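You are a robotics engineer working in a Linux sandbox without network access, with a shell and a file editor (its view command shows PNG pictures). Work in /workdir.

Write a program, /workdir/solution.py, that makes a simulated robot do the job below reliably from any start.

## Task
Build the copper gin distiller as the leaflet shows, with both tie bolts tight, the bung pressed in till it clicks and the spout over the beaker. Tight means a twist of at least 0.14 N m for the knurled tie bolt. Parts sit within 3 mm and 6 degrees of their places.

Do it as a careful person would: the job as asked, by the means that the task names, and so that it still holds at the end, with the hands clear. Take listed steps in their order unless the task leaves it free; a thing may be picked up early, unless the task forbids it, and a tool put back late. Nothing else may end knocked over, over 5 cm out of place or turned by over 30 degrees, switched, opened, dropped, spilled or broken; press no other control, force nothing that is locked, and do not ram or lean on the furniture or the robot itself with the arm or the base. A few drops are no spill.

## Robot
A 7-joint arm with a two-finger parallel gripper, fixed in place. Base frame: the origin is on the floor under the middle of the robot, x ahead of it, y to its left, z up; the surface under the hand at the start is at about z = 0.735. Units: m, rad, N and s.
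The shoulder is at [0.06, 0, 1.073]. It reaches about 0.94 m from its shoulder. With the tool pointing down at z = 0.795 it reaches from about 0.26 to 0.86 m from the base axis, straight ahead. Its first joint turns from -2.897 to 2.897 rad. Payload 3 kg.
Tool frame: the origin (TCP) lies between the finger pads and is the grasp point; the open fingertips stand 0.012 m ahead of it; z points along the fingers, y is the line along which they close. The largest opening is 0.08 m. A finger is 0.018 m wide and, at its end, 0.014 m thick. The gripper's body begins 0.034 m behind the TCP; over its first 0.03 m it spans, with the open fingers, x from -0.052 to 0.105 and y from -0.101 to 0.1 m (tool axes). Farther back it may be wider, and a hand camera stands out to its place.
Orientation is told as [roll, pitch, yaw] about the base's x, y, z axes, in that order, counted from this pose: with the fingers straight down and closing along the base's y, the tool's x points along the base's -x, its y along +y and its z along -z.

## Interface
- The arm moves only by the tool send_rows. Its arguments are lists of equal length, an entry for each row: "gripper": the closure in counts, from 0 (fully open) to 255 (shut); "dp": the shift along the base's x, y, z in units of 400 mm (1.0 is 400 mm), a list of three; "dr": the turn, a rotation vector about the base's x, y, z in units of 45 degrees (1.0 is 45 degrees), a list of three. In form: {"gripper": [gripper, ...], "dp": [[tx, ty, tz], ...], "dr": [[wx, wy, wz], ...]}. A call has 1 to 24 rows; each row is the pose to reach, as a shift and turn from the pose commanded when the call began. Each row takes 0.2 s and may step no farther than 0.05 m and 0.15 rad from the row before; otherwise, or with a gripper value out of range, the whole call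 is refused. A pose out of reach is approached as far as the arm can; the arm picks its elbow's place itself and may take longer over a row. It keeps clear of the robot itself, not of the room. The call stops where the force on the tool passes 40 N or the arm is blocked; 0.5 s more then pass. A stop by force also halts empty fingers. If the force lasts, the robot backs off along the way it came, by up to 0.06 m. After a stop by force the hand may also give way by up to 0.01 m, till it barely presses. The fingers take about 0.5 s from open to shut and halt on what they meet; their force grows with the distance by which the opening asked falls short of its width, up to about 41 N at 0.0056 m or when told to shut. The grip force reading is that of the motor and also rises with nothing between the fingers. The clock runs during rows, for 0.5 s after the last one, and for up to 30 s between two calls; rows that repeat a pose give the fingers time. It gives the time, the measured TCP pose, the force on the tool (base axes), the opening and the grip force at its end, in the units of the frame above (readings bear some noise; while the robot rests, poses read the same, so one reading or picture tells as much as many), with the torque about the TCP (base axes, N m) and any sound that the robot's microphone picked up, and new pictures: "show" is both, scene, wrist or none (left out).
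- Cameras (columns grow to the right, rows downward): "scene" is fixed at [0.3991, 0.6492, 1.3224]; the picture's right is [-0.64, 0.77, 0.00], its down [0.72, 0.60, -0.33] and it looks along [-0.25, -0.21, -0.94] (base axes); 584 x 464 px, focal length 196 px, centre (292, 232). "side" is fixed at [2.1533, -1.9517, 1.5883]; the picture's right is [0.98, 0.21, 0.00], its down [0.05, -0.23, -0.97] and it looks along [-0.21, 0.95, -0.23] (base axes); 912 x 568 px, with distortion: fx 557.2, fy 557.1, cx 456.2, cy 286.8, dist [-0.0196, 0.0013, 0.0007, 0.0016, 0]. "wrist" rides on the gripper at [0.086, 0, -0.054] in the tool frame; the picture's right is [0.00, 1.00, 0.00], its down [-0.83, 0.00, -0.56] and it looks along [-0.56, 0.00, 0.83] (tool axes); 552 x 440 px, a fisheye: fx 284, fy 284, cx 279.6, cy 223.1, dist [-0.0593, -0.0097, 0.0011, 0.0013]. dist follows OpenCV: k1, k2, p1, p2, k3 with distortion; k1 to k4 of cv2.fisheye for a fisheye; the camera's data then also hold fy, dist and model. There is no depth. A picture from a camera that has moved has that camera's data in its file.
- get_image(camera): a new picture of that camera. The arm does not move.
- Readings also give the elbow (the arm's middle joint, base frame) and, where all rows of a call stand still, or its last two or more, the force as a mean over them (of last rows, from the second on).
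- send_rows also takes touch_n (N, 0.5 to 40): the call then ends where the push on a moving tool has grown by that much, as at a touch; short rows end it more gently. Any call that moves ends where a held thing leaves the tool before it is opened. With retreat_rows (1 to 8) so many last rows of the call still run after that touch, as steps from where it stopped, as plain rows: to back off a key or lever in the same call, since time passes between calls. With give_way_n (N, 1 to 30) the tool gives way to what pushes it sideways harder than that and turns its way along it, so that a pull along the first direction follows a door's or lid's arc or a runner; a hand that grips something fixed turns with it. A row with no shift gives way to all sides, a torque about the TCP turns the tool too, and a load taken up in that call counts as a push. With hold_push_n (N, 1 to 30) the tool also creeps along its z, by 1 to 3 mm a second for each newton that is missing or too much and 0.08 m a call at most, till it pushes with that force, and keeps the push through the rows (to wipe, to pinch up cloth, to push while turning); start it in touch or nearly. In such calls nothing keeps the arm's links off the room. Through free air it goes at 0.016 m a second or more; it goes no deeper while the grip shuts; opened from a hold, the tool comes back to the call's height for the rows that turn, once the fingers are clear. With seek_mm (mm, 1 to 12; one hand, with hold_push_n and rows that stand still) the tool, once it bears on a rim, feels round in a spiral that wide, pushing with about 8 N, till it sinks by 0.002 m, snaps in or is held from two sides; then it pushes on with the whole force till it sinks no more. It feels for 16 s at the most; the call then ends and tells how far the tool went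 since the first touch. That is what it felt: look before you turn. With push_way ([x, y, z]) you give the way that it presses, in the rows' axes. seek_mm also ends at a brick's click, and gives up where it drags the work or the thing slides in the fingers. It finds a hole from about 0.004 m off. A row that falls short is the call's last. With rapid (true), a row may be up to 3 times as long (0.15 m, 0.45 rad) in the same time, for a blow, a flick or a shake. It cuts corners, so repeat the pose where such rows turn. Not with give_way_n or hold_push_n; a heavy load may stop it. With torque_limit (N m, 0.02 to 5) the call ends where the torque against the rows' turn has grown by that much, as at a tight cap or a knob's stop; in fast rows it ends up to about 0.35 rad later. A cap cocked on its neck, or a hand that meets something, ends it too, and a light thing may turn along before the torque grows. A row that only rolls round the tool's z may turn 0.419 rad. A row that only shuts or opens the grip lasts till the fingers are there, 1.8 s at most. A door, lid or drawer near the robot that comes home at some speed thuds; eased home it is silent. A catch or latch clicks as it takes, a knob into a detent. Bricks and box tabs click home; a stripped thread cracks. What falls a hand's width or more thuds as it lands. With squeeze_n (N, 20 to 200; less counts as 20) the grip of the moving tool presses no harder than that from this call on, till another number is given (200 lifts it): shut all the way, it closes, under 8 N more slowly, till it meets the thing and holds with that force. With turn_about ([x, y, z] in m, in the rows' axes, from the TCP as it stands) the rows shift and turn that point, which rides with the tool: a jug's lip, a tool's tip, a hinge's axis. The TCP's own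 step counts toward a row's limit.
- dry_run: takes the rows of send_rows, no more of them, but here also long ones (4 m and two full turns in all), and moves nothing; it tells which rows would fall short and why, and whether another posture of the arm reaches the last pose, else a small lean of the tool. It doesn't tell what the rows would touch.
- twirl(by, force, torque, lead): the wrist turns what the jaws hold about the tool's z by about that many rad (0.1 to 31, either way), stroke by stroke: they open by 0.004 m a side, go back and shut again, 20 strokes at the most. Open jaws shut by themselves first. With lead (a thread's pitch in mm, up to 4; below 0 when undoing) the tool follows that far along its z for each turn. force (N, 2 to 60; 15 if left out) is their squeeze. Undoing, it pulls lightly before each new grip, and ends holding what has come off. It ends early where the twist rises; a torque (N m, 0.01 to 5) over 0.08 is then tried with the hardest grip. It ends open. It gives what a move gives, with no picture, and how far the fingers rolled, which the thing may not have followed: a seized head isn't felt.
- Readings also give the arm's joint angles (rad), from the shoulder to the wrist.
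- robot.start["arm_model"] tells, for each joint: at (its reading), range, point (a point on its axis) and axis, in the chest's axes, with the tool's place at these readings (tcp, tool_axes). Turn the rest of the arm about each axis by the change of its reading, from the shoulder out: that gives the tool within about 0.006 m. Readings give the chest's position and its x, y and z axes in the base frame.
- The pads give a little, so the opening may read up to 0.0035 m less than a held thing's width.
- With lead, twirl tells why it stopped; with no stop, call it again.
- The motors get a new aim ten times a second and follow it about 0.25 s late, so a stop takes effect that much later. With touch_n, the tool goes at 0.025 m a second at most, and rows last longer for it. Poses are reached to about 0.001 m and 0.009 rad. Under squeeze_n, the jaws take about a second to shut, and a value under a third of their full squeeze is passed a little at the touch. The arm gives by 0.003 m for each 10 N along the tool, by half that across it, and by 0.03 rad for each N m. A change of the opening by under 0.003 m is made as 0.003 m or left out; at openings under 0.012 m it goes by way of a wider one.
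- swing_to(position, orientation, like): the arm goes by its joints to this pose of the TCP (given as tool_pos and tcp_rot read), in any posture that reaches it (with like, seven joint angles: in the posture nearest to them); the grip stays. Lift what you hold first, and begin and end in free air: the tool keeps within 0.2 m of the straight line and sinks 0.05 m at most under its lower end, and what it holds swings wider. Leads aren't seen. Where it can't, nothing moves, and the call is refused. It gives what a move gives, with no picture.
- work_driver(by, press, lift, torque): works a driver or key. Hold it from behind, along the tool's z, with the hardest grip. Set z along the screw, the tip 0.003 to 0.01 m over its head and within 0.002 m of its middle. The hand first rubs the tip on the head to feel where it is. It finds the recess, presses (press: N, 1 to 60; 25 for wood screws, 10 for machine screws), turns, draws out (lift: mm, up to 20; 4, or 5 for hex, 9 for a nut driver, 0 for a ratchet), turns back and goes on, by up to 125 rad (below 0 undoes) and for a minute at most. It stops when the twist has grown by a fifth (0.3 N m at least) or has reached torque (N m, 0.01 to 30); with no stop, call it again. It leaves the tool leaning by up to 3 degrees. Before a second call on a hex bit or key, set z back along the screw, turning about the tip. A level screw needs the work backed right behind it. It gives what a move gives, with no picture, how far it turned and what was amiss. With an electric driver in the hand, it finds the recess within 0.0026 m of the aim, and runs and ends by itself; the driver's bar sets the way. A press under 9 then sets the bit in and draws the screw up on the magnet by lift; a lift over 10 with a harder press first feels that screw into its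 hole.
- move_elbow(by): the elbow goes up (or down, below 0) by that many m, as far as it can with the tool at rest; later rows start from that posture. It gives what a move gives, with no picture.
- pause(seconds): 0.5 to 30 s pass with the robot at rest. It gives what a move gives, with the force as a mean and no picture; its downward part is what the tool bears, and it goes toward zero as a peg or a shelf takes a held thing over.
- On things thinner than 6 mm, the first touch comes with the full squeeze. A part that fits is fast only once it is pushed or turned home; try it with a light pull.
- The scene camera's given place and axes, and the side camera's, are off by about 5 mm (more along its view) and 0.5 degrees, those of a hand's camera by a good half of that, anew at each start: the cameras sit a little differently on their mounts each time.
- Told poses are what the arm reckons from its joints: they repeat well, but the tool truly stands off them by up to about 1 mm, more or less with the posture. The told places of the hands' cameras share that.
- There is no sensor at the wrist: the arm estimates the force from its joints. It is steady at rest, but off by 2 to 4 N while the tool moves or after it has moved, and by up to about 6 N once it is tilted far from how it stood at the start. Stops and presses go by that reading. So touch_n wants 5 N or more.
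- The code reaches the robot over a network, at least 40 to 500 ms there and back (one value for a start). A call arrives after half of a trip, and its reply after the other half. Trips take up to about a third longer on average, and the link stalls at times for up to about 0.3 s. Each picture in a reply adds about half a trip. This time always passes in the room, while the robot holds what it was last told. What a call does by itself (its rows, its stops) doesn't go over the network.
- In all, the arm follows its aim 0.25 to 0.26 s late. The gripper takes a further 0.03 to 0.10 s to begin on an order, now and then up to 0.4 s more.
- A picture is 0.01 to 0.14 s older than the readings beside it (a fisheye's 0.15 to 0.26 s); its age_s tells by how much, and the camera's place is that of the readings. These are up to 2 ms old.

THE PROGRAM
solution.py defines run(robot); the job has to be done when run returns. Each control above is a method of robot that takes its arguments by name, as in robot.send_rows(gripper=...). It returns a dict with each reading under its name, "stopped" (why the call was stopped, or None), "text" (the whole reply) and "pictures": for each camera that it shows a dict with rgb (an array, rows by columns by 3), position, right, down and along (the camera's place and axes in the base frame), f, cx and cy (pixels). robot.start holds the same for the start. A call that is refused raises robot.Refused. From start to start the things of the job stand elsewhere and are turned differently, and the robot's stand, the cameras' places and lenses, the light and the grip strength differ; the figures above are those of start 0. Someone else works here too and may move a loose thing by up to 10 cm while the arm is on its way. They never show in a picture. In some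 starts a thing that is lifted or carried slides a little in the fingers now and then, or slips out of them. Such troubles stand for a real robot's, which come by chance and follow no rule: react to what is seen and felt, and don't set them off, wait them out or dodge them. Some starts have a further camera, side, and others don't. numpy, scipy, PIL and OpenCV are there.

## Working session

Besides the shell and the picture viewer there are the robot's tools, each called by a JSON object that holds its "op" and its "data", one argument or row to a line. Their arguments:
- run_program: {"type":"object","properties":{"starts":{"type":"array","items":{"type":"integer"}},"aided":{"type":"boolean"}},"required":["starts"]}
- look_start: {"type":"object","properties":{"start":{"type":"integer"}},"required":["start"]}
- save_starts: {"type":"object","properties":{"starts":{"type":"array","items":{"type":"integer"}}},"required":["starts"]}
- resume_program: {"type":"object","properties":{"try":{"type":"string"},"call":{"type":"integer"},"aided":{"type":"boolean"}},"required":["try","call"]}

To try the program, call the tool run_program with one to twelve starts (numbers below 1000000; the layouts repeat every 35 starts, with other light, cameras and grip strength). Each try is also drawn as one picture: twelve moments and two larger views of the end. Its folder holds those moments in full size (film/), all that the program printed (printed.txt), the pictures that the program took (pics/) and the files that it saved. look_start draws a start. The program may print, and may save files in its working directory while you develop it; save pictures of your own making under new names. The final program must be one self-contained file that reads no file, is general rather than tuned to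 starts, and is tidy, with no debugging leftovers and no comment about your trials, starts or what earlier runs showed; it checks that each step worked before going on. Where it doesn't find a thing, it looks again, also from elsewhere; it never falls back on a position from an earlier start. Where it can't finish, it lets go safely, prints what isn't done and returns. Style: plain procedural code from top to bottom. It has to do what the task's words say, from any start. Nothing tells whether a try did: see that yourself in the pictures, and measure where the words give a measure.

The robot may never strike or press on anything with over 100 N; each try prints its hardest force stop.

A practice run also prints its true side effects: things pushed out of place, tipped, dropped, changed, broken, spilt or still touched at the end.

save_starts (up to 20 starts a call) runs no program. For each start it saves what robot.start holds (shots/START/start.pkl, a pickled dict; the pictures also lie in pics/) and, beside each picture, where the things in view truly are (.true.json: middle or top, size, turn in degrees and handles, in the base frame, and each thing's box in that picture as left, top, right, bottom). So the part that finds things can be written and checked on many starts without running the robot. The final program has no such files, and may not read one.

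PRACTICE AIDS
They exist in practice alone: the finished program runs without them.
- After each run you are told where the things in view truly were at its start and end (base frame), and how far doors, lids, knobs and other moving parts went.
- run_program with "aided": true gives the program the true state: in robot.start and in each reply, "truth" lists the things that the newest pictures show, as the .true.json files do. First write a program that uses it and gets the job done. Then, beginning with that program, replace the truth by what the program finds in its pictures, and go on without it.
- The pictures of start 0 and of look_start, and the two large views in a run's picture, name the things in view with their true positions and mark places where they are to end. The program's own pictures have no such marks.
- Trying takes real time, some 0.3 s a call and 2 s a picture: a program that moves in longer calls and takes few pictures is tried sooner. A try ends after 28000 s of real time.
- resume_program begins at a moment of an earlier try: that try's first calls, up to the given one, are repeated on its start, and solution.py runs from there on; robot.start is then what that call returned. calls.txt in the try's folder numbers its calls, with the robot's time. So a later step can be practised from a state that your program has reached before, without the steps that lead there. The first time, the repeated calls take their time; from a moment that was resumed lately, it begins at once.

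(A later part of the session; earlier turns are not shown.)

```bash
cd /workdir/dev; cat m1_arm.py m2_plan.py
```

```text
# ---------------------------------------------------------------- the arm

ARM = {}


def learn_arm(start):
    model = start['arm_model']
    chest = pose(start['chest position'], np.array(start['chest axes']).T)
    tool = pose(model['tcp'], Rotation.from_matrix(np.array(model['tool_axes']).T).as_matrix())
    ARM.update(at=np.array(model['at']), limits=np.array(model['range']), tool=chest @ tool,
               points=carry(chest, model['point']), axes=unit(model['axis']) @ chest[:3, :3].T)


def arm_frames(q):
    """For rows of joint angles: the tool's poses, and the points and axes of the joints."""
    spins = turn((ARM['axes'] * (q - ARM['at'])[..., None]).reshape(-1, 3)).reshape(-1, 7, 3, 3)
    T = np.tile(np.eye(4), (len(q), 1, 1))
    points, axes = np.zeros((2, len(q), 7, 3))
    for i, point in enumerate(ARM['points']):
        points[:, i], axes[:, i] = T[:, :3, :3] @ point + T[:, :3, 3], T[:, :3, :3] @ ARM['axes'][i]
        T[:, :3, :3] = T[:, :3, :3] @ spins[:, i]
        T[:, :3, 3] = points[:, i] - T[:, :3, :3] @ point
    return T @ ARM['tool'], points, axes


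def postures(goals, near=None):
    """Elbow-up joint angles for tool poses, and how awkward each is (infinite where it is out of reach)."""
    goals = np.asarray(goals)
    bearing = np.arctan2(goals[:, 1, 3], goals[:, 0, 3] - ARM['points'][0, 0])
    roll = wrap(bearing - np.arctan2(-goals[:, 0, 1], goals[:, 1, 1]) + 0.785) - 0.785
    q = np.tile([0, 0.3, 0.05, 2.0, 0, 0.9, 0], (len(goals), 1))
    q[:, 0], q[:, 6] = bearing, roll
    if near is not None:
        q[:] = near
    rest, stiff = q * (near is not None), np.array([0, 0, 0.006, 0, 0.001, 0, 0])
    low, high = ARM['limits'][:, 0] + [0.1, 0.1, 0.1, 0.4, 0.1, 0.1, 0.1], ARM['limits'][:, 1] - 0.06
    for _ in range(40):
        tools, points, axes = arm_frames(q)
        twist = Rotation.from_matrix(goals[:, :3, :3] @ tools[:, :3, :3].transpose(0, 2, 1)).as_rotvec()
        miss = np.hstack([goals[:, :3, 3] - tools[:, :3, 3], 0.3 * twist])
        J = np.concatenate([np.cross(axes, tools[:, None, :3, 3] - points), 0.3 * axes], 2)
        excess = np.clip(q, low, high) - q
        damping = 3e-4 + stiff ** 2 + (excess != 0)
        pull = (J @ miss[..., None])[..., 0] + stiff ** 2 * (rest - q) + excess
        step = np.linalg.solve(J @ J.transpose(0, 2, 1) + damping[:, None] * np.eye(7), pull[..., None])[..., 0]
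        q += step / np.maximum(1, np.abs(step).max(1, keepdims=True) / 0.35)
    cramped = np.maximum(0, 0.2 - np.minimum(q - low, high - q))
    awkward = 1.5 * q[:, 2] ** 2 + 0.3 * q[:, 4] ** 2 + 12 * (cramped ** 2).sum(1)
    return q, np.where(np.linalg.norm(miss, axis=1) < 0.001, awkward, np.inf)


def note(reply):
    rotation = Rotation.from_euler('xyz', reply['tcp_rot']).as_matrix() @ DOWNWARD
    STATE.update(tool=pose(reply['tool_pos'], rotation), gap=reply['finger_gap'], q=np.array(reply['joint angles']))
    return reply


def counts(opening):
    return int(np.clip(round(255 * (1 - opening / 0.08)), 0, 255))


def follow(robot, path, **options):
    """Take the tool through a row of poses; the last reply tells whether something stopped it."""
    for poses in np.array_split(path, (len(path) + 19) // 20):
        shifts = poses[:, :3, 3] - STATE['tool'][:3, 3]
        twists = Rotation.from_matrix(poses[:, :3, :3] @ STATE['tool'][:3, :3].T).as_rotvec()
        try:
            reply = note(robot.send_rows(gripper=[STATE['grip']] * len(poses), dp=(shifts / 0.4).tolist(),
                                         dr=(twists / (np.pi / 4)).tolist(), **options))
        except robot.Refused:
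            return {'stopped': 'refused'}
        if reply['stopped'] or 'out of reach' in reply['text']:
            return {**reply, 'stopped': reply['stopped'] or 'out of reach'}
    return reply


def move(robot, goal, stride=0.04, rest=0, **options):
    """Take the tool straight to the goal, by rows of that stride, and let it rest there for some more."""
    start = STATE['tool']
    shift, twist = goal[:3, 3] - start[:3, 3], Rotation.from_matrix(goal[:3, :3] @ start[:3, :3].T).as_rotvec()
    rows = int(max(np.linalg.norm(shift) / stride, np.linalg.norm(twist) / min(0.13, 15 * stride))) + 1
    shares = np.minimum(1, np.arange(1, rows + rest + 1) / rows)[:, None]
    return follow(robot, pose(start[:3, 3] + shares * shift, turn(shares * twist) @ start[:3, :3]), **options)


def set_jaws(robot, opening, rows=1, **options):
    STATE['grip'] = counts(opening)
    return note(robot.send_rows(gripper=[STATE['grip']] * rows, dp=[[0, 0, 0]] * rows, dr=[[0, 0, 0]] * rows, **options))


def swing(robot, goal, q):
    """Go by the joints to a pose, in the posture nearest to q; False if the robot refuses."""
    angles = Rotation.from_matrix(goal[:3, :3] @ DOWNWARD).as_euler('xyz')
    try:
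        return not note(robot.swing_to(position=goal[:3, 3].tolist(), orientation=angles.tolist(), like=q.tolist()))['stopped']
    except robot.Refused:
        return False


def snap(robot):
    return make_view(robot.get_image(camera='wrist')['pictures']['wrist'], STATE['gap'])


def leaning(yaw, lean):
    """The tool's axes when it is turned by yaw and leans about its closing line, the fingers away from the camera."""
    return turn_z(yaw) @ turn(np.multiply.outer(lean, [0.0, -1.0, 0.0])) @ DOWNWARD


# ---------------------------------------------------------------- keeping clear

HAND = np.array([[(-0.025, -0.104, -0.17), (0.025, 0.104, -0.034)], [(-0.033, -0.07, -0.17), (0.033, 0.07, -0.05)],
                 [(-0.052, -0.025, -0.1), (0.106, 0.025, -0.036)], [(-0.047, -0.047, -0.29), (0.047, 0.047, -0.09)]])
FINGER = np.array([[(-0.01, 0, -0.012), (0.01, 0.0145, 0.012)], [(-0.0105, 0, -0.024), (0.0105, 0.022, -0.008)],
                   [(-0.0105, 0, -0.036), (0.0105, 0.028, -0.02)]])
MARGIN = 0.025


def thin(points, cell):
    points = points[np.argsort(-points[:, 2])]
    return points[np.unique(np.floor(points / cell).astype(int) @ [1, 2000, 4000000], return_index=True)[1]]


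def cloud(things):
    return np.vstack([carry(thing['T'], SHAPES[thing['kind']]['hull']) for thing in things])


def others(*left_out):
    return [thing for thing in THINGS if not any(thing is other for other in left_out)]


def box_distance(boxes, tools, points):
    """For each tool pose, the distance from boxes in its axes (and their mirror images) to the nearest point."""
    out = np.ones(len(tools))
    for some in np.array_split(np.arange(len(tools)), len(tools) * len(points) // 200000 + 1):
        local = (tools[some, :3, :3].transpose(0, 2, 1) @ (points.T - tools[some, :3, 3:])).astype(np.float32)
        local[:, 1] = np.abs(local[:, 1])
        for low, high in boxes[..., None].astype(np.float32):
            beyond = np.maximum(np.maximum(low - local, local - high), 0)
            out[some] = np.minimum(out[some], np.sqrt((beyond * beyond).sum(1).min(1, initial=1)))
    return out


def corners(boxes):
    points = np.vstack([lattice(*box.T) for box in boxes])
    return np.vstack([points, points * [1, -1, 1]])


def hand_room(tools, opening, points):
    """For tool poses: how far the fingers stay from the points and from the ground, and the hand from both."""
    fingers, centre = FINGER + [0, opening / 2, 0], tools[:, :3, 3].mean(0)
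    far = np.linalg.norm(points - centre, axis=1) - np.linalg.norm(tools[:, :3, 3] - centre, axis=1).max()
    return (box_distance(fingers, tools, thin(points[far < 0.09], 0.003)), height_over_ground(tools, corners(fingers)),
            np.minimum(box_distance(HAND, tools, thin(points[far < 0.31], 0.007)), height_over_ground(tools, corners(HAND))))


def arm_room(q, tree):
    """For rows of joint angles: how far the forearm, which bulges to one side, stays from things and from the ground."""
    _, joints, axes = arm_frames(q)
    forearm = np.linspace(joints[:, 3], joints[:, 5], 7, axis=1)
    balls = np.concatenate([forearm, forearm[:, 3:] + 0.06 * axes[:, 5:6]], 1)
    return np.minimum(tree.query(balls)[0], balls[..., 2] - STATE['mat'][2, 3]).min(1) - 0.07


def room_at(q, held=None, cruising=True):
    """For rows of joint angles, the least room that arm, hand and a held thing have. Cruising, they also keep
    over the height of tall parts whose place isn't known."""
    points, tools = thin(cloud(others(held) + STATE['guessed']), 0.007), arm_frames(q)[0]
    tree = cKDTree(points)
    fingers, tips, hand = hand_room(tools, STATE['gap'], points)
    floor = 0.175 * bool(cruising and {'bolt', 'condenser'} & set(missing()))
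    room = [arm_room(q, tree), fingers, tips - floor, hand]
    if held:
        load = thin(carry(held['hold'], SHAPES[held['kind']]['hull']), 0.008)
        places = (tools[:, :3, :3] @ load.T + tools[:, :3, 3:]).transpose(0, 2, 1)
        room += [height_over_ground(tools, load) - floor, tree.query(places, distance_upper_bound=0.05)[0].min(1)]
    return np.min(room, 0)


def perches(T, held, leeway=0):
    """Ways up from T into free air, one for each height, that swerve in or out as far as the arm and things nearby
    need: each as its poses and the joint angles at its top. So many of the first steps may be beyond the usual postures."""
    cells = np.array([(level, side) for level in range(14) for side in range(-8, 9) if abs(side) <= level])
    goals = shifted(T, cells @ [0.03 * UP, 0.018 * unit((T[:3, 3] - ARM['points'][0]) * [1, 1, 0])])
    q, cost = postures(goals)
    reached = np.isfinite(cost)
    cost[~reached & (cells[:, 0] <= leeway)] = 30
    room = room_at(q, held, False)
    cost = 0.3 * cost + 5 * ramp(room, 0.015, 0) ** 2 + np.where((room > 0.005) | (cells[:, 1] == 0), 0, np.inf)
    ways, best = {0: (0, [0])}, [[0]]
    for level in range(1, 14):
        ways = {side: min((total + cost[k] + 0.12 * abs(side - below), way + [k])
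                          for below, (total, way) in ways.items() if abs(side - below) <= 1)
                for k, (height, side) in enumerate(cells) if height == level}
        best += [way for total, way in [min(ways.values())] if np.isfinite(total) and reached[way[-1]]]
    tops = [way[-1] for way in best]
    return [(goals[way], q[way[-1]]) for way, room in zip(best, room_at(q[tops], held)) if room > MARGIN]


def cruise(robot, path, q, held):
    """Follow poses through free air. Where the arm's own choice of posture ends at a joint's limit, or strays far from
    the planned angles q, it goes on to those by its joints. False if it did not get there."""
    stopped = follow(robot, path)['stopped']
    if stopped == 'out of reach' or not stopped and np.abs(STATE['q'] - q).max() > 0.4:
        if room_at(np.linspace(STATE['q'], q, 12), held, False).min() > 0.015 and swing(robot, path[-1], q):
            return True
    return not stopped


def travel(robot, goal, held=None):
    """Bring the tool to the goal, as low over the things in between as is safe. False if it did not get there."""
    ups = perches(STATE['tool'], held) or perches(STATE['tool'], held, 4)
    routes = [(up, down, q1) for (up, _), (down, q1) in product(ups, perches(goal, held))]
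    tops = np.array([(up[-1, 2, 3], down[-1, 2, 3]) for up, down, _ in routes]).reshape(-1, 2)
    for k in np.argsort(tops.max(1) + 0.4 * tops.sum(1)):
        up, down, q1 = routes[k]
        q = np.linspace(postures(up[-1:], STATE['q'])[0][0], q1, 400)
        tools = arm_frames(q)[0]
        strides = np.maximum(np.linalg.norm(np.diff(tools[:, :3, 3], axis=0), axis=1) / 0.038,
                             np.linalg.norm(np.diff(tools[:, :3, :3], axis=0), axis=(1, 2)) / 0.17)
        rows = np.r_[np.flatnonzero(np.diff(np.cumsum(strides).astype(int))), -1]
        if all(room_at(some, held).min() > MARGIN for some in (q[rows[::-3]], np.linspace(q[0], q1, 2 * len(rows) + 1))):
            break
    else:
        return False
    legs = [(up[1:], q[0])] + [(tools[some], q[some[-1]]) for some in np.array_split(rows, (len(rows) + 13) // 14)]
    legs.append((np.vstack([down[::-1], [goal, goal]]), postures(goal[None], q1)[0][0]))
    return all(cruise(robot, path, planned, held) for path, planned in legs if len(path))


# ---------------------------------------------------------------- choosing a grip

# Where a part can be gripped: its width there, the height of the fingertips on it, and how far off its axis (mm).
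GRIPS = dict(beaker=[(42, 34), (42, 43), (42, 12)], thermometer=[(30, 23), (30, 26)], bung=[(22.8, 13.5), (22.8, 9)],
             plate=[(10.5, 15), (58, 0)], cap=[(22, 2.5), (22, 5), (22, -2)], glass=[(55, 10), (55, 18), (55, 2)],
             chamber=[(58, 20), (58, 28), (58, 8)], basket=[(44, 20), (44, 6)], head=[(20.6, 32.5), (58, 0)],
             bolt=[(22, 157.5), (22, 152)], condenser=[(20.6, 161), (38, 132), (38, 85)],
             pipe=[(11.8, 42), (11.8, 15.5, -62.5), (11.8, 15.5, 62.5)])
UNSTEADY = ('thermometer', 'bolt', 'condenser', 'pipe')
SPARE, STANDOFF, LEANS, CROSSWISE = 0.011, 0.07, np.radians(np.arange(-75, 56, 5)), np.radians(-75)


def backed(tools, distance):
    return shifted(tools, -distance * tools[..., :3, 2])


def grip_on(tips, lean, yaw):
    """The tool in a part's axes: astride its axis, leaning, with the fingertips' lowest corner at the given height."""
    R = leaning(yaw, lean)
    lowest = (lattice([-0.01, 0.01], [0], [-0.009, 0.012]) @ R[2]).min()
    pad = R @ [-0.004 * np.clip(2 * R[2, 0], -1, 1), 0, 0.006]
    return pose([-pad[0], -pad[1], tips - lowest], R)


def strain(tools, clear_of, openings, points):
    """What speaks against tool poses: little room there or on the way in, an awkward arm, and a like grip that has failed."""
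    cost = np.where(height_over_ground(tools, corners(HAND)) > 0.004, 0, np.inf)
    clear_of = np.broadcast_to(clear_of, (len(tools), 3))
    for opening in np.unique(openings):
        for share in (0, 0.3, 0.65):
            live = np.flatnonzero(np.isfinite(cost) & (openings == opening))
            if len(live):
                fingers, tips, hand = hand_room(shifted(tools[live], share * clear_of[live]), opening, points)
                tight = 4 * ramp(fingers, 0.009, 0) ** 2 + 4 * ramp(hand, 0.022, 0) ** 2 + 2 * ramp(tips, 0.002, 0) ** 2
                cost[live] = np.maximum(cost[live], np.where((fingers > 0.0005) & (tips > 0.0005) & (hand > 0.004), tight, np.inf))
    for share in (0, 1):
        live = np.flatnonzero(np.isfinite(cost))
        if len(live):
            q, awkward = postures(shifted(tools[live], share * clear_of[live]))
            cost[live] += 0.5 * awkward + np.where(arm_room(q, cKDTree(thin(points, 0.01))) > 0.01, 0, np.inf)
    for T in STATE['failed']:
        cost += 6 * ramp(np.linalg.norm((tools - T) * [1, 1, 1, 25], axis=(1, 2)), 1, 0.3)
    return cost


def clear_of_itself(kind, grips, widths, spare):
    """Which grips, with the fingers open by so much more on each side, leave the part itself untouched."""
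    own = thin(SHAPES[kind]['hull'], 0.003)
    clear = box_distance(HAND, grips, own) > 0.006
    for width in np.unique(widths):
        clear[widths == width] &= box_distance(FINGER + [0, width / 2 + spare, 0], grips[widths == width], own) > 0
    return clear


def ways_to_take(thing, points, sides):
    """Grips on a thing, a row for each place and lean with a column for each side: the tool's poses in the thing's axes,
    the widths, and what speaks against each. The camera should see the condenser's spout and a fallen bolt's tip;
    a fallen condenser would swing in the fingers, and has to be stood up first."""
    kind, T = thing['kind'], thing['T']
    level = np.arctan2(T[2, 1], T[2, 0]) if kind in ROUND else 0
    yaws, grips, widths, cost = level + np.arange(sides) * 2 * np.pi / sides, [], [], []
    for rank, (width, tips, *aside) in enumerate(GRIPS[kind]):
        for lean, shallow in lattice(np.radians(np.arange(-170, 181, 10 if sides < 30 else 5)), [0, 0.004][:1 + int(T[2, 2] < 0.8)]):
            row = shifted(backed(pose(rotation=turn_z(yaws)) @ grip_on(tips / 1000, lean, 0), shallow), [sum(aside) / 1000, 0, 0])
            dislike = 1.5 * np.arccos(np.clip(-(T @ row)[:, 2, 2], -1, 1)) ** 2 + 0.12 * rank + 150 * shallow
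            dislike += 0.3 * lean ** 2 + 2 * (abs(width - GRIPS[kind][0][0]) > 1 or len(aside))
            dislike += 1.5 * ramp(row[:, 1, 0], 0.4, 0.9) * (kind == 'condenser')
            dislike += min(7, 900 * (lean - CROSSWISE) ** 2) * (kind == 'bolt' and T[2, 2] < 0.8)
            if kind == 'pipe':
                dislike[np.arange(sides) % (sides // 2) != sides // 4 * len(aside)] = np.inf
            grips, widths, cost = grips + [row], widths + [[width / 1000] * sides], cost + [dislike]
    grips, widths, cost = np.array(grips), np.array(widths), np.array(cost)
    cost[((T @ grips)[..., 2, 2] > -0.3) | (kind == 'condenser' and T[2, 2] < 0.8)] = np.inf
    cost += 40 * np.linalg.norm((middle(kind, T) - (T @ grips)[..., :3, 3])[..., :2], axis=-1) * (T[2, 2] < 0.8)
    live = np.isfinite(cost)
    cost[live] += np.where(clear_of_itself(kind, grips[live], widths[live], 0.0022), 0, np.inf)
    live = np.isfinite(cost)
    picks = T @ grips[live]
    cost[live] += strain(picks, -STANDOFF * picks[:, :3, 2], widths[live] + SPARE, points)
    return grips, widths, cost


def choose_grip(thing, seat):
    """The best grip with which a thing can be taken and seated, as (cost, tool in the thing's axes, width)."""
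    kind, points = thing['kind'], cloud(others(thing))
    for sides in (24, 72):
        grips, widths, taking = ways_to_take(thing, points, sides)
        live, giving = np.isfinite(taking).any(1), np.full(taking.shape, np.inf)
        places = (seat @ grips[live]).reshape(-1, 4, 4)
        giving[live] = strain(places, 0.05 * UP, widths[live].ravel() + 0.008, points).reshape(-1, sides)
        turns = range(0, sides, 1 if kind in ROUND else sides if kind == 'condenser' else sides // 2)
        cost = taking + np.min([np.roll(giving, k, 1) for k in turns], 0)
        if cost.min() < 7:
            break
    best = np.unravel_index(cost.argmin(), cost.shape)
    return cost[best], grips[best], widths[best]


def nips(thing):
    """Lines through a thing, as it lies, that are about level and meet its skin squarely at both ends: rows of their
    middles, headings, slopes and lengths."""
    skin, T = SHAPES[thing['kind']]['skin'], thing['T']
    skin = skin[np.abs(skin[:, 3:6] @ T[2, :3]) < 0.56]
    places, normals = carry(T, skin[:, :3]), skin[:, 3:6] @ T[:3, :3].T
    i, j = np.nonzero(normals @ normals.T < -0.95)
    spans, ways = places[i] - places[j], unit(normals[i] - normals[j])
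    ways = unit(ways * np.where(np.abs(ways[:, 2:]) < 0.35, [1, 1, 0], 1))
    widths = (spans * ways).sum(1)
    found = np.c_[(places[i] + places[j]) / 2, np.arctan2(ways[:, 1], ways[:, 0]), np.arcsin(ways[:, 2]), np.round(widths * 500) / 500]
    found = found[(widths > 0.004) & (widths < 0.062) & (np.linalg.norm(spans - ways * widths[:, None], axis=1) < 0.0035)]
    return found[np.unique(np.round(found / [0.006, 0.006, 0.006, 0.25, 0.5, 0.01]), axis=0, return_index=True)[1]]


def releases(kind, holds):
    """For a part's poses in the tool (rows) and the hand's leans (columns): how far it would drop when let go as low as the
    hand can get, and what speaks against that. It should end upright, or else on its side, but not upside down again."""
    ups, hull = leaning(0, LEANS)[:, 2], spread(SHAPES[kind]['hull'][::-1], 100)
    part = (ups @ holds[:, :3, :3] @ hull.T).min(-1) + holds[:, :3, 3] @ ups.T
    fall = np.maximum(0, part - np.minimum((ups @ corners(HAND).T).min(1) - 0.008, (ups @ corners(FINGER).T).min(1) - 0.003))
    tilt = angle_between(holds[:, None, :3, 2], ups)
    ill = np.where((tilt > 0.15) & (kind in UNSTEADY) | (kind == 'bolt'), 2.5 + np.abs(tilt - 1.4), tilt)
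    return fall, 100 * fall + 3 * ill + 15 * np.maximum(0, tilt - (1.2 if kind in ('plate', 'head') else 1.65)) + LEANS ** 2


def choose_pinch(thing, *ignored):
    """The best grip with which a thing can at least be moved, and turned toward upright: as from choose_grip."""
    kind, T, lines = thing['kind'], thing['T'], nips(thing)
    if kind == 'bolt' and T[2, 2] > -0.8:
        lines = lines[carry(inverse(T), lines[:, :3])[:, 2] > 0.11]
    if not len(lines):
        return np.inf, None, 0
    ways = lattice(np.radians([-55, -45, -35, -20, 0, 15, 25, 35]), [0, -0.006, 0.006], [0.002, 0.006, 0.01])
    lines = spread(lines, 250) if len(lines) > 250 else lines
    (*places, yaws, slopes, widths), (leans, asides, depths) = np.repeat(lines, len(ways), 0).T, np.tile(ways, (len(lines), 1)).T
    R = turn_z(yaws - np.pi / 2) @ turn(np.outer(slopes, [1, 0, 0])) @ leaning(0, leans)
    tools = pose(np.transpose(places), R) @ pose(np.c_[asides, 0 * asides, -depths])
    grips = inverse(T) @ tools
    cost = 40 * np.linalg.norm((middle(kind, T) - tools[:, :3, 3])[:, :2], axis=1) + leans ** 2 + 8 * slopes ** 2
    cost += np.where(clear_of_itself(kind, grips, widths, 0.0045), 3e4 * asides ** 2 + 2e4 * depths ** 2, np.inf)
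    live = np.isfinite(cost)
    cost[live] += releases(kind, inverse(grips[live]))[1].min(1)
    cost[live] += strain(tools[live], -STANDOFF * tools[live, :3, 2], widths[live] + SPARE, cloud(others(thing, *ignored)))
    return cost.min(), grips[cost.argmin()], widths[cost.argmin()]


def choose_nudge(thing):
    """A stroke of the shut fingertips that pushes a thing toward free room on the mat, within easy reach, as the tool's
    poses at its start and at its end; None if there is none."""
    own, points, centre = cloud([thing]), cloud(others(thing)), middle(thing['kind'], thing['T'])
    which, gaps, angles, yaws, leans = lattice(range(20), [16, 24], range(0, 360, 22), range(0, 360, 45), [-50, -40, -20, 0]).T
    ways, R = turn_z(np.radians(angles))[:, :, 0], leaning(np.radians(angles + yaws), np.radians(leans))
    touched = spread(thin(own, 0.01), 20)[which]
    starts = pose(touched - gaps[:, None] / 1000 * ways - 0.012 * R[:, :, 2], R)
    path = shifted(starts, np.multiply.outer([0, 0.035, 0.07], ways))
    path[..., 2, 3] += 0.002 - np.min([height_over_ground(tools, corners(FINGER)) for tools in path], 0)
    ends = spread(own, 30) + 0.06 * ways[:, None]
    cost = 8 * ramp(cKDTree(points).query(ends)[0], 0.13, 0).mean(1) + 20 * np.abs(np.linalg.norm(ends.mean(1)[:, :2], axis=1) - 0.56)
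    ends = carry(inverse(STATE['mat']), ends)[..., :2]
    cost += 100 * np.linalg.norm(ends - np.clip(ends, MAT[::2], MAT[1::2]), axis=2).mean(1)
    cost += 30 * np.abs(np.cross(ways, touched - centre)[:, 2]) + np.radians(leans) ** 2
    tips = path[0, :, 2, 3] + (R[:, 2] @ corners(FINGER).T).min(1)
    cost[(box_distance(FINGER, path[0], thin(own, 0.003)) < 0.003) | (touched[:, 2] < tips)] = np.inf
    for tools, obstacles in zip(path, (np.vstack([points, own]), points, points)):
        live = np.isfinite(cost)
        cost[live] += 0.3 * strain(tools[live], -STANDOFF * tools[live, :3, 2], 0, obstacles)
    return path[::2, cost.argmin()] if np.isfinite(cost.min()) else None


def choose_release(thing):
    """The tool's pose for putting the held part on another, free place of the mat, turned as well as the hand can, and so
    that it won't roll off; None if there is none."""
    kind, points = thing['kind'], cloud(others(thing))
    spots = carry(STATE['mat'], lattice(np.arange(-0.3, 0.41, 0.035), np.arange(-0.16, -0.05, 0.035), [0]))
    tree = cKDTree(points[:, :2])
    room = np.minimum(tree.query(spots[:, :2])[0], size_of(kind) + 0.09)
    far, away = np.abs(np.linalg.norm(spots[:, :2], axis=1) - 0.56), np.linalg.norm((spots - middle(kind, thing['T']))[:, :2], axis=1)
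    spots = spots[np.argsort(0.03 * away + 0.1 * (away < 0.08) + 0.15 * far - room)[:16:2]]
    (falls,), (ills,) = releases(kind, thing['hold'][None])
    which, yaws, leans = lattice(range(len(spots)), range(0, 360, 30), range(len(LEANS))).T
    rotations = leaning(heading(STATE['mat']) + np.radians(yaws), LEANS[leans]) @ thing['hold'][:3, :3]
    parts = resting(kind, spots[which] + (0.001 + falls[leans, None]) * UP, rotations)
    tools, hull = parts @ inverse(thing['hold']), spread(SHAPES[kind]['hull'], 60)
    room = tree.query((parts[:, :2, :3] @ hull.T + parts[:, :2, 3:]).transpose(0, 2, 1))[0].min(1)
    cost = ills[leans] + np.cos(np.radians(yaws)) ** 2 + 0.1 * which + 12 * ramp(room, 0.04, 0) ** 2
    cost += strain(tools, -0.05 * tools[:, :3, 2], thing['width'] + 0.008, points)
    return tools[cost.argmin()] if np.isfinite(cost.min()) else None
```

```bash
cd /workdir/dev; cat m5_bolts.py fl.py; cat v4_find.py
```

```text
# ---------------------------------------------------------------- the tie bolts

STROKE, PITCH, TIGHT, TOO_TIGHT = 1.4, 1.0, 0.16, 0.4
LEAD = PITCH / 1000 / (2 * np.pi)


def astride(bolt, roll, rise=0.0):
    """The tool with its fingers round a bolt's knob, rolled from where both are equally far from the dome."""
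    return shifted(grip_on(0.159, 0, bolt['yaw'] - roll), carry(bolt['T'], [0, 0, 0.16]) + (rise - 0.16) * UP)


def find_knob(robot, bolt, rise):
    """Measure a knob from both ends of a stroke. Gives how high it stands over the head's ear, or None."""
    head, views = [thing for thing in built() if thing['kind'] == 'head'][0], []
    for roll in (STROKE / 2, -STROKE / 2):
        move(robot, astride(bolt, roll, rise), 0.01, 2)
        views.append(snap(robot))
    score, bolt['T'] = refit('knob', bolt['T'], views, np.diag([0.001, 0.001, 0.0015, 0, 0, 0]))
    report('knob', score, bolt)
    return (bolt['T'] - head['T'])[2, 3] + 0.142 if score > 0.3 else None


def reach_knob(robot, bolt):
    """Bring the open fingers over a knob. Gives how high it stands over the head's ear, or None."""
    options = []
    for bolt['yaw'] in heading(built()[0]['T']) + np.array([0.5, -0.5]) * np.pi:
        q, awkward = postures([astride(bolt, 0)])
        options.append((awkward[0] + abs(q[0, 6] - ARM['limits'][6].mean()), bolt['yaw']))
    bolt['yaw'] = min(options)[1]
    set_jaws(robot, 0.035)
    return find_knob(robot, bolt, 0.025) if travel(robot, astride(bolt, 0, 0.04)) else None


def screw(robot, bolt, force, torques):
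    """Turn a bolt by a stroke for each of the torques, short enough to keep the fingers off the dome. Gives the knob's
    new height over the ear, or None, and whether the twist reached a torque."""
    felt = False
    for torque in torques:
        move(robot, astride(bolt, -STROKE / 2), 0.01, 2)
        reply = note(robot.twirl(by=STROKE, force=force, torque=torque, lead=PITCH))
        bolt['T'] = shifted(bolt['T'], -LEAD * reply['fingers rolled'] * UP)
        felt = felt or 'torque asked' in (reply['stopped'] or '')
    return find_knob(robot, bolt, 0), felt


def run_down(robot, bolt):
    """Turn a bolt till its knob is just over the ear, with a harder grip if it lags. False if it doesn't get near."""
    height = reach_knob(robot, bolt) and find_knob(robot, bolt, 0)
    for force in (15, 15, 15, 15, 30, 60, 60):
        if height and height > 0.0019:
            height, _ = screw(robot, bolt, force, [TOO_TIGHT] * min(11, round((height - 0.0015) / (STROKE * LEAD))))
    move(robot, shifted(STATE['tool'], 0.04 * UP), 0.01)
    report('run down', height, bolt)
    return height is not None and height < 0.004


def tighten(robot, bolt):
    """Turn a bolt on with the hardest grip. True if the twist is there and the knob sinks no more."""
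    before, after, felt = reach_knob(robot, bolt) and find_knob(robot, bolt, 0), None, False
    if before is not None:
        after, felt = screw(robot, bolt, 60, [TOO_TIGHT] * 3 + [TIGHT] * 2)
    move(robot, shifted(STATE['tool'], 0.04 * UP), 0.01)
    report('tighten', before, after, felt, bolt)
    return felt and after is not None and before - after < 0.0004


def fasten(robot):
    """Run both bolts down before either bears on the head, which it would tip; then tighten them by turns."""
    bolts = [thing for thing in built() if thing['kind'] == 'bolt']
    if not all(run_down(robot, bolt) or run_down(robot, bolt) for bolt in bolts[::-1]):
        return False
    for bolt in bolts:
        tighten(robot, bolt)
    for _ in range(4):
        bolts = [bolt for bolt in bolts if not tighten(robot, bolt)]
    return not bolts


def run(robot):
    learn_arm(robot.start)
    note(robot.start)
    STATE['grip'] = 0
    if not THINGS and not survey(robot):
        print('Not done: the still was not found, so nothing is built.')
        return
    for number, step in list(enumerate(STEPS))[len(built()) - 1:]:
        if step[0] == 'condenser' and not fasten(robot):
            print('Not done: the tie bolts are not both tight; the condenser and the pipe are not fitted.')
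            break
        if not do_step(robot, *step):
            print('Not done:', ', '.join(later[0] for later in STEPS[number:]) + '.')
            break
    else:
        print('The still is built.')
    move(robot, shifted(STATE['tool'], 0.06 * UP), 0.02)
exec(open('env.py').read())
def report(*a): pass
class Final:
    def __init__(s,name):
        s.dir='../runs/'+name
        s.files=sorted(glob.glob(s.dir+'/pics/*_wrist.png'),key=lambda f:int(f.split('/')[-1].split('_')[0]))[1:]
        s.calls=[int(l.split()[0]) for l in open(s.dir+'/calls.txt') if 'get_image' in l]
    def view(s,c,gap=0.08): v=loadview(s.files[s.calls.index(c)],gap); v['call']=c; return v
    def setup(s):
        STATE['lens']=np.eye(4); STATE['balance']=np.ones(3); vs=[s.view(c) for c in s.calls[:18]]
        _,STATE['mat']=find_base(vs[:3],TABLE+MAT_HEIGHT); STATE['mat']=calibrate(STATE['mat'],vs[3:8])
        STATE['mat']=B=fit('base',STATE['mat'],vs,(0.01,0.01,0.01,0,0,0.05),(3,3)+(2,)*8,lens=True); balance_white(vs)
        THINGS[:]=[dict(kind='base',T=B),dict(kind='holders',T=B),dict(kind='counter',T=B@pose(COUNTER)),dict(kind='box',T=B@pose([.482,.2,-.009]))]
    def sheet(s,calls,n=10,f=.45,box=(90,20,470,380),out='m1.png'):
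        ims=[]
        for c in calls:
            im=cv2.resize(cv2.imread(s.files[s.calls.index(c)])[box[1]:box[3],box[0]:box[2]],None,fx=f,fy=f,interpolation=cv2.INTER_AREA if f<1 else cv2.INTER_CUBIC).copy(); cv2.putText(im,f'    {c}',(3,15),0,.5,(0,0,255),1); ims.append(im)
        mont(ims,n,out)

# ---------------------------------------------------------------- finding things

THINGS = []


def ground(points):
    """The height of the table, the mat, its pads, the still's board or its boiler under points."""
    x, y, _ = np.moveaxis(carry(inverse(STATE['mat']), points), -1, 0)
    level = np.full(x.shape, -MAT_HEIGHT)
    for (x0, x1, y0, y1), height in ((MAT, 0), (BOARD, BOARD_HEIGHT)):
        level[(x > x0) & (x < x1) & (y > y0) & (y < y1)] = height
    for px, py, radius, height in [(*pad, PAD_RADIUS, PAD_HEIGHT) for pad in PADS] + [(0, 0, BOILER_RADIUS, BOILER_HEIGHT)]:
        level[np.hypot(x - px, y - py) < radius] = height
    return STATE['mat'][2, 3] + level


def height_over_ground(poses, points):
    """For each pose, how high over the ground the lowest of the points is that ride with it."""
    points = (poses[:, :3, :3] @ points.T + poses[:, :3, 3:]).transpose(0, 2, 1)
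    return (points[..., 2] - ground(points)).min(1)


def table_spots(kind):
    step = 0.003 if size_of(kind) < 0.025 else 0.005
    spots = carry(STATE['mat'], lattice(np.arange(-0.52, 0.57, step), np.arange(TABLE_FRONT, 0.25, step), [0]))
    return np.c_[spots[:, :2], ground(spots)]


def spots_round(kind, centre, radius):
    spots = table_spots(kind)
    far = np.linalg.norm((spots - centre)[:, :2], axis=1)
    return spots[far < far.min() + radius]


def resting(kind, spots, rotations):
    """Poses of a part in the rotations, with its middle over the spots and its lowest point as high as they are."""
    shape = SHAPES[kind]
    shifts = -rotations @ shape['middle']
    shifts[..., 2] = -(rotations[..., 2, :] @ shape['hull'].T).min(-1)
    return pose(spots + shifts, rotations).reshape(-1, 4, 4)


def size_of(kind):
    return np.linalg.norm(SHAPES[kind]['hull'] - SHAPES[kind]['middle'], axis=1).max()


def middle(kind, T):
    return T[..., :3, :3] @ SHAPES[kind]['middle'] + T[..., :3, 3]


def peaks(kind, poses, scores, count, apart=0.015):
    """The best few poses that lie apart from each other."""
    places, scores, best = middle(kind, poses)[:, :2], scores.copy(), []
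    while len(best) < count and scores.max() > 0.01:
        best.append(poses[scores.argmax()])
        scores[np.linalg.norm(places - places[scores.argmax()], axis=1) < apart] = 0
    return best


def judge(kind, T, views, tint=0.85, screens=()):
    return float(rate(kind, T[None], views, 0.0005, 232, tint, screens)[0])


def cover(view, things):
    """Note how far off the view shows known things, so that a search skips what is not well in front of them,
    and blank the long edges of mat and table, between which anything would seem to lie."""
    view['known'][:] = 9
    pieces = [carry(inverse(camera(view)) @ thing['T'], piece) for thing in things for piece in SHAPES[thing['kind']]['pieces']]
    pieces = [c[c[:, 2] > 0.3 * np.linalg.norm(c, axis=1)] for c in pieces]
    for distance, c in sorted([(c[:, 2].min(), c) for c in pieces if len(c)], key=lambda entry: -entry[0]):
        paint(view['known'], to_pixels(view, c), float(distance) - 0.04, 2)
    for y, z, x0, x1 in ((MAT[2], -0.003, *MAT[:2]), (MAT[3], 0, *MAT[:2]), (TABLE_FRONT, -MAT_HEIGHT, -0.7, 0.6)):
        c = carry(inverse(camera(view)) @ STATE['mat'], lattice(np.linspace(x0, x1, 90), [y], [z]))
        line = to_pixels(view, c[c[:, 2] > 0.3 * np.linalg.norm(c, axis=1)])
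        cv2.polylines(view['mask'], [np.round(line).astype(np.int32)], False, 0, 7)


def explain(view, things):
    """Take the outlines of known things out of a view's edges, so that they don't pass for something else."""
    for kind, T in things:
        edge = outline(SHAPES[kind], carry(inverse(T), camera(view)[:3, 3]))
        edge = edge[in_sight(view, carry(T, edge[:, :3]))]
        dashes = project(view, carry(T, edge[:, None, :3] + edge[:, None, 3:6] * [[-0.002], [0.002]]))
        cv2.polylines(view['edges'], list(np.round(dashes).astype(np.int32)), False, (0, 0), 2)
    view['blur'] = None


def find_base(views, level):
    """The still's base, from pictures taken high over the table, and how well it matches."""
    spots = lattice(np.arange(-0.3, 0.95, 0.008), np.arange(-0.9, 0.9, 0.008), [level])
    spots = spots[np.abs(np.hypot(spots[:, 0], spots[:, 1]) - 0.6) < 0.32]
    found = []
    for T in peaks('base', pose(spots), rate('base', pose(spots), views, 0.005), 4, 0.05):
        near = T[:3, 3] + lattice(*[np.arange(-0.012, 0.013, 0.004)] * 2, [0])
        poses = pose(near[:, None], turn_z(np.radians(np.arange(0, 360, 5)))).reshape(-1, 4, 4)
        T = fit('base', poses[rate('base', poses, views, 0.003, 120).argmax()], views, (0.01, 0.01, 0.005, 0, 0, 0.1))
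        found.append((judge('base', T, views), T))
    return max(found, key=lambda entry: entry[0], default=(0, None))


def calibrate(T, views):
    """Fit the base and the camera's true seat on the hand to close pictures from all round."""
    rows, offsets = [np.diag([0.02] * 3 + [0.1] * 3)], [np.zeros(6)]
    for view in views:
        steps = lattice(*[np.arange(-0.012, 0.0121, 0.0015)] * 2, [-0.006, 0, 0.006]) @ camera(view)[:3, :3].T
        seen = shifted(T, steps)[rate('base', shifted(T, steps), [view], 0.001, 200).argmax()]
        seen = fit('base', seen, [view], (0.005, 0.005, 0.005, 0, 0, 0.05))
        rows.append(np.hstack([np.eye(3), -camera(view)[:3, :3]]))
        offsets.append(seen[:3, 3] - T[:3, 3])
    change = np.linalg.lstsq(np.vstack(rows), np.concatenate(offsets), rcond=None)[0]
    STATE['lens'] = STATE['lens'] @ pose(change[3:])
    return fit('base', shifted(T, change[:3]), views, (0.01, 0.01, 0.01, 0, 0, 0.05), (4, 4, 3, 3, 2, 2, 2, 2), lens=True)


def balance_white(views):
    spots = carry(STATE['mat'], lattice(np.linspace(*MAT[:2], 40), np.linspace(MAT[2], -0.09, 10), [0]))
    grey = np.median(np.vstack([sample(view['rgb'], project(view, spots)[None])[0][in_sight(view, spots)] for view in views]), 0)
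    STATE['balance'] = grey.mean() / grey
    for view in views:
        sort_colours(view)


def find_scenery(kind, views, angles):
    """Something large that stands on the table round the mat, or None."""
    B = STATE['mat']
    spots = lattice(np.arange(-0.75, 0.7, 0.01), np.arange(-0.3, 0.45, 0.01), [-MAT_HEIGHT])
    spots = spots[(spots[:, 0] < MAT[0]) | (spots[:, 0] > MAT[1]) | (spots[:, 1] > MAT[3])]
    poses = B @ pose(spots[:, None], turn_z(np.array(angles))).reshape(-1, 4, 4)
    found = [fit(kind, T, views, (0.01, 0.01, 0, 0, 0, 0.1), (8, 6, 4, 3, 2))
             for T in peaks(kind, poses, rate(kind, poses, views, 0.006), 4)]
    return max([(judge(kind, T, views), T) for T in found], key=lambda entry: entry[0], default=(0, None))


def holder_of(kind, T):
    """The point about which a part pivots if it stands in one of its holders, else None."""
    for spot in HOLDERS.get(kind, ()):
        if T[2, 2] > 0.97 and np.linalg.norm(carry(T, spot[2] * UP) - carry(STATE['mat'], spot)) < 0.014:
            return carry(STATE['mat'], spot)
    return None


def in_holders(kind):
    return [STATE['mat'] @ pose([x, y, 0]) for x, y, _ in HOLDERS.get(kind, ())]


def freedom_of(kind, T, shift=0.005, tilt=0.15):
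    """The moves that a fit may make: round parts are not turned about their axis, and a part in a holder pivots in it."""
    moves, pivot = np.zeros((6, 6)), holder_of(kind, T)
    moves[:3, :3], moves[3:, 3:] = shift * np.eye(3), tilt * T[:3, :3] * [1, 1, kind not in ROUND]
    if pivot is not None:
        moves = moves * [0.1, 0.1, 0.3, 0.15 if kind == 'bolt' else 0.6, 0.15, 0.1]
        moves[:3, 3:] = np.cross(moves[3:, 3:].T, middle(kind, T) - pivot).T
    return moves


def nearest(views, point):
    around = point + lattice(*[[-0.008, 0, 0.008]] * 3)
    return sorted([view for view in views if in_sight(view, around).mean() > 0.25],
                  key=lambda view: np.linalg.norm(camera(view)[:3, 3] - point))[:5]


def search(kind, views, spots, rotations, count):
    """The likeliest rough poses of a part that rests on one of the spots in one of the rotations."""
    scores = np.array([rate(kind, resting(kind, spots, R), views, 0.0025, 36) for R in rotations])
    turns, places = np.unravel_index(np.argsort(-scores.ravel())[:min(3000, 40 + scores.size // 30)], scores.shape)
    poses = resting(kind, spots[places] + lattice([-0.0012, 0.0012], [-0.0012, 0.0012], [0])[:, None], rotations[turns])
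    return peaks(kind, poses, rate(kind, poses, views, 0.0012, 120) + 0.3 * np.tile(scores[turns, places], 4), count)


def headings(kind, tilt, spin):
    """The rotations of a part that lies so tilted and turned, all round in steps that suit its size."""
    count = 1 if kind in ROUND and tilt % 180 == 0 else int(size_of(kind) * 1000)
    return turn_z(np.arange(count) * 2 * np.pi / count) @ turn([np.radians(tilt), 0, 0]) @ turn_z(np.radians(spin))


def scatter(kind, T, moves, count):
    """Poses strewn round T within about three times the moves, and how far off each one is."""
    centre = middle(kind, T)
    draws = np.random.default_rng(0).normal(size=(count, moves.shape[1])) * np.linspace(0, 1.8, count)[:, None] ** 0.5
    changes = draws @ moves.T
    return pose(centre + changes[:, :3], turn(changes[:, 3:])) @ shifted(T, -centre), (draws ** 2).sum(1)


def close_in(kind, T, views, screens=()):
    """The best match of a part, however it is tilted, near a rough pose, and its score. Near the ground it rests on that."""
    views, hull = nearest(views, middle(kind, T)), spread(SHAPES[kind]['hull'][::-1], 200)
    grounded = height_over_ground(T[None], hull)[0] < 0.012
    if kind in ('head', 'condenser'):
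        steps = np.arange(-0.008, 0.0081, 0.004)
        poses = (T @ pose(lattice(steps, steps, [0])[:, None], turn_z(np.radians(np.arange(0, 360, 8))))).reshape(-1, 4, 4)
        T = poses[rate(kind, poses, views, 0.002, 160).argmax()]
    for scale in (1, 0.6, 0.3):
        poses = scatter(kind, T, freedom_of(kind, T, 0.003 * scale, min(0.2, 0.008 / size_of(kind)) * scale), 1500)[0]
        poses[:, 2, 3] -= grounded * height_over_ground(poses, hull)
        T = poses[rate(kind, poses, views, 0.0025 * scale, 100).argmax()]
    T = fit(kind, T, views, freedom_of(kind, T, 0.002, 0.1), (3, 2, 2, 2), screens)
    return judge(kind, T, views, screens=screens), T


def refit(kind, T, views, moves, screens=(), bonus=1.04):
    """The best match of a part within about three times the moves from pose T, and its score by edges alone.
    The match nearest to T gets the bonus."""
    poses, offsets = scatter(kind, T, moves, 2500)
    scores = rate(kind, poses, views, 0.0012, 100, 0) - 0.002 * offsets
    found = [fit(kind, start, views, moves * 0.5, (4, 3, 2, 2, 2), screens) for start in (T, *poses[np.argsort(-scores)[:9:3]])]
    scores = np.array([judge(kind, match, views, 0, screens) for match in found])
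    best = (scores * [bonus, 1, 1, 1]).argmax()
    return scores[best], found[best]


def align_spout(T, views):
    """The condenser's pose, turned about its axis to where the views show its spout."""
    spin = np.r_[np.cross(T[:3, 2], middle('spout', T) - T[:3, 3]), T[:3, 2]]
    return refit('spout', T, views, 0.05 * spin[:, None], [('condenser', T)])[1]
```

```bash
cd /workdir; ls; ls -d */031_* 2>/dev/null; sed -n 795,830p $(ls -d */031_start87)/calls.txt | cut -c1-400
```

```text
dev
pics
runs
shots
solution.py
start0
runs/031_start80
runs/031_start86
runs/031_start87
runs/031_start91
runs/031_start92
runs/031_start93
795 2174.4 s send_rows
796 2177.6 s send_rows
797 2179.5 s send_rows
798 2179.9 s get_image
799 2182.0 s send_rows
800 2184.5 s send_rows
801 2184.9 s get_image
802 2187.0 s send_rows
803 2189.2 s send_rows
804 2191.0 s send_rows
805 2194.3 s send_rows
806 2197.0 s send_rows
807 2198.5 s send_rows
808 2198.9 s get_image
809 2203.8 s send_rows
810 2204.2 s get_image
811 2208.3 s send_rows
812 2212.0 s send_rows
813 2214.2 s send_rows
814 2214.6 s get_image
815 2218.8 s send_rows
816 2222.7 s send_rows
817 2225.0 s send_rows
818 2226.8 s send_rows
819 2228.2 s send_rows
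820 2243.0 s send_rows
821 2246.5 s send_rows
822 2248.6 s swing_to
823 2252.1 s send_rows
824 2255.1 s send_rows
825 2255.5 s get_image
826 2258.0 s send_rows
827 2260.9 s send_rows
828 2262.2 s send_rows
829 2264.6 s send_rows
830 2267.9 s send_rows
```

```bash
cd /workdir/runs/031_start87; ls | head; ls pics | wc -l; cat printed.txt | head -60; cd /workdir/dev; for s in 24 25 26 27 28 29; do echo == $s; grep -a "pipe" ../runs/027_start$s/printed.txt | cut -c1-220 | tail -9; done
```

```text
calls.txt
film
film.png
pics
printed.txt
solution.py
552
Looking for the pipe again.
Looking for the pipe again.
Looking for the pipe again.
Looking for the pipe again.
Looking for the pipe again.
Looking for the pipe again.
Looking for the pipe again.
Looking for the pipe again.
Looking for the pipe again.
Looking for the pipe again.
The still is built.
== 24
== 25
== 26
== 27
== 28
== 29
```

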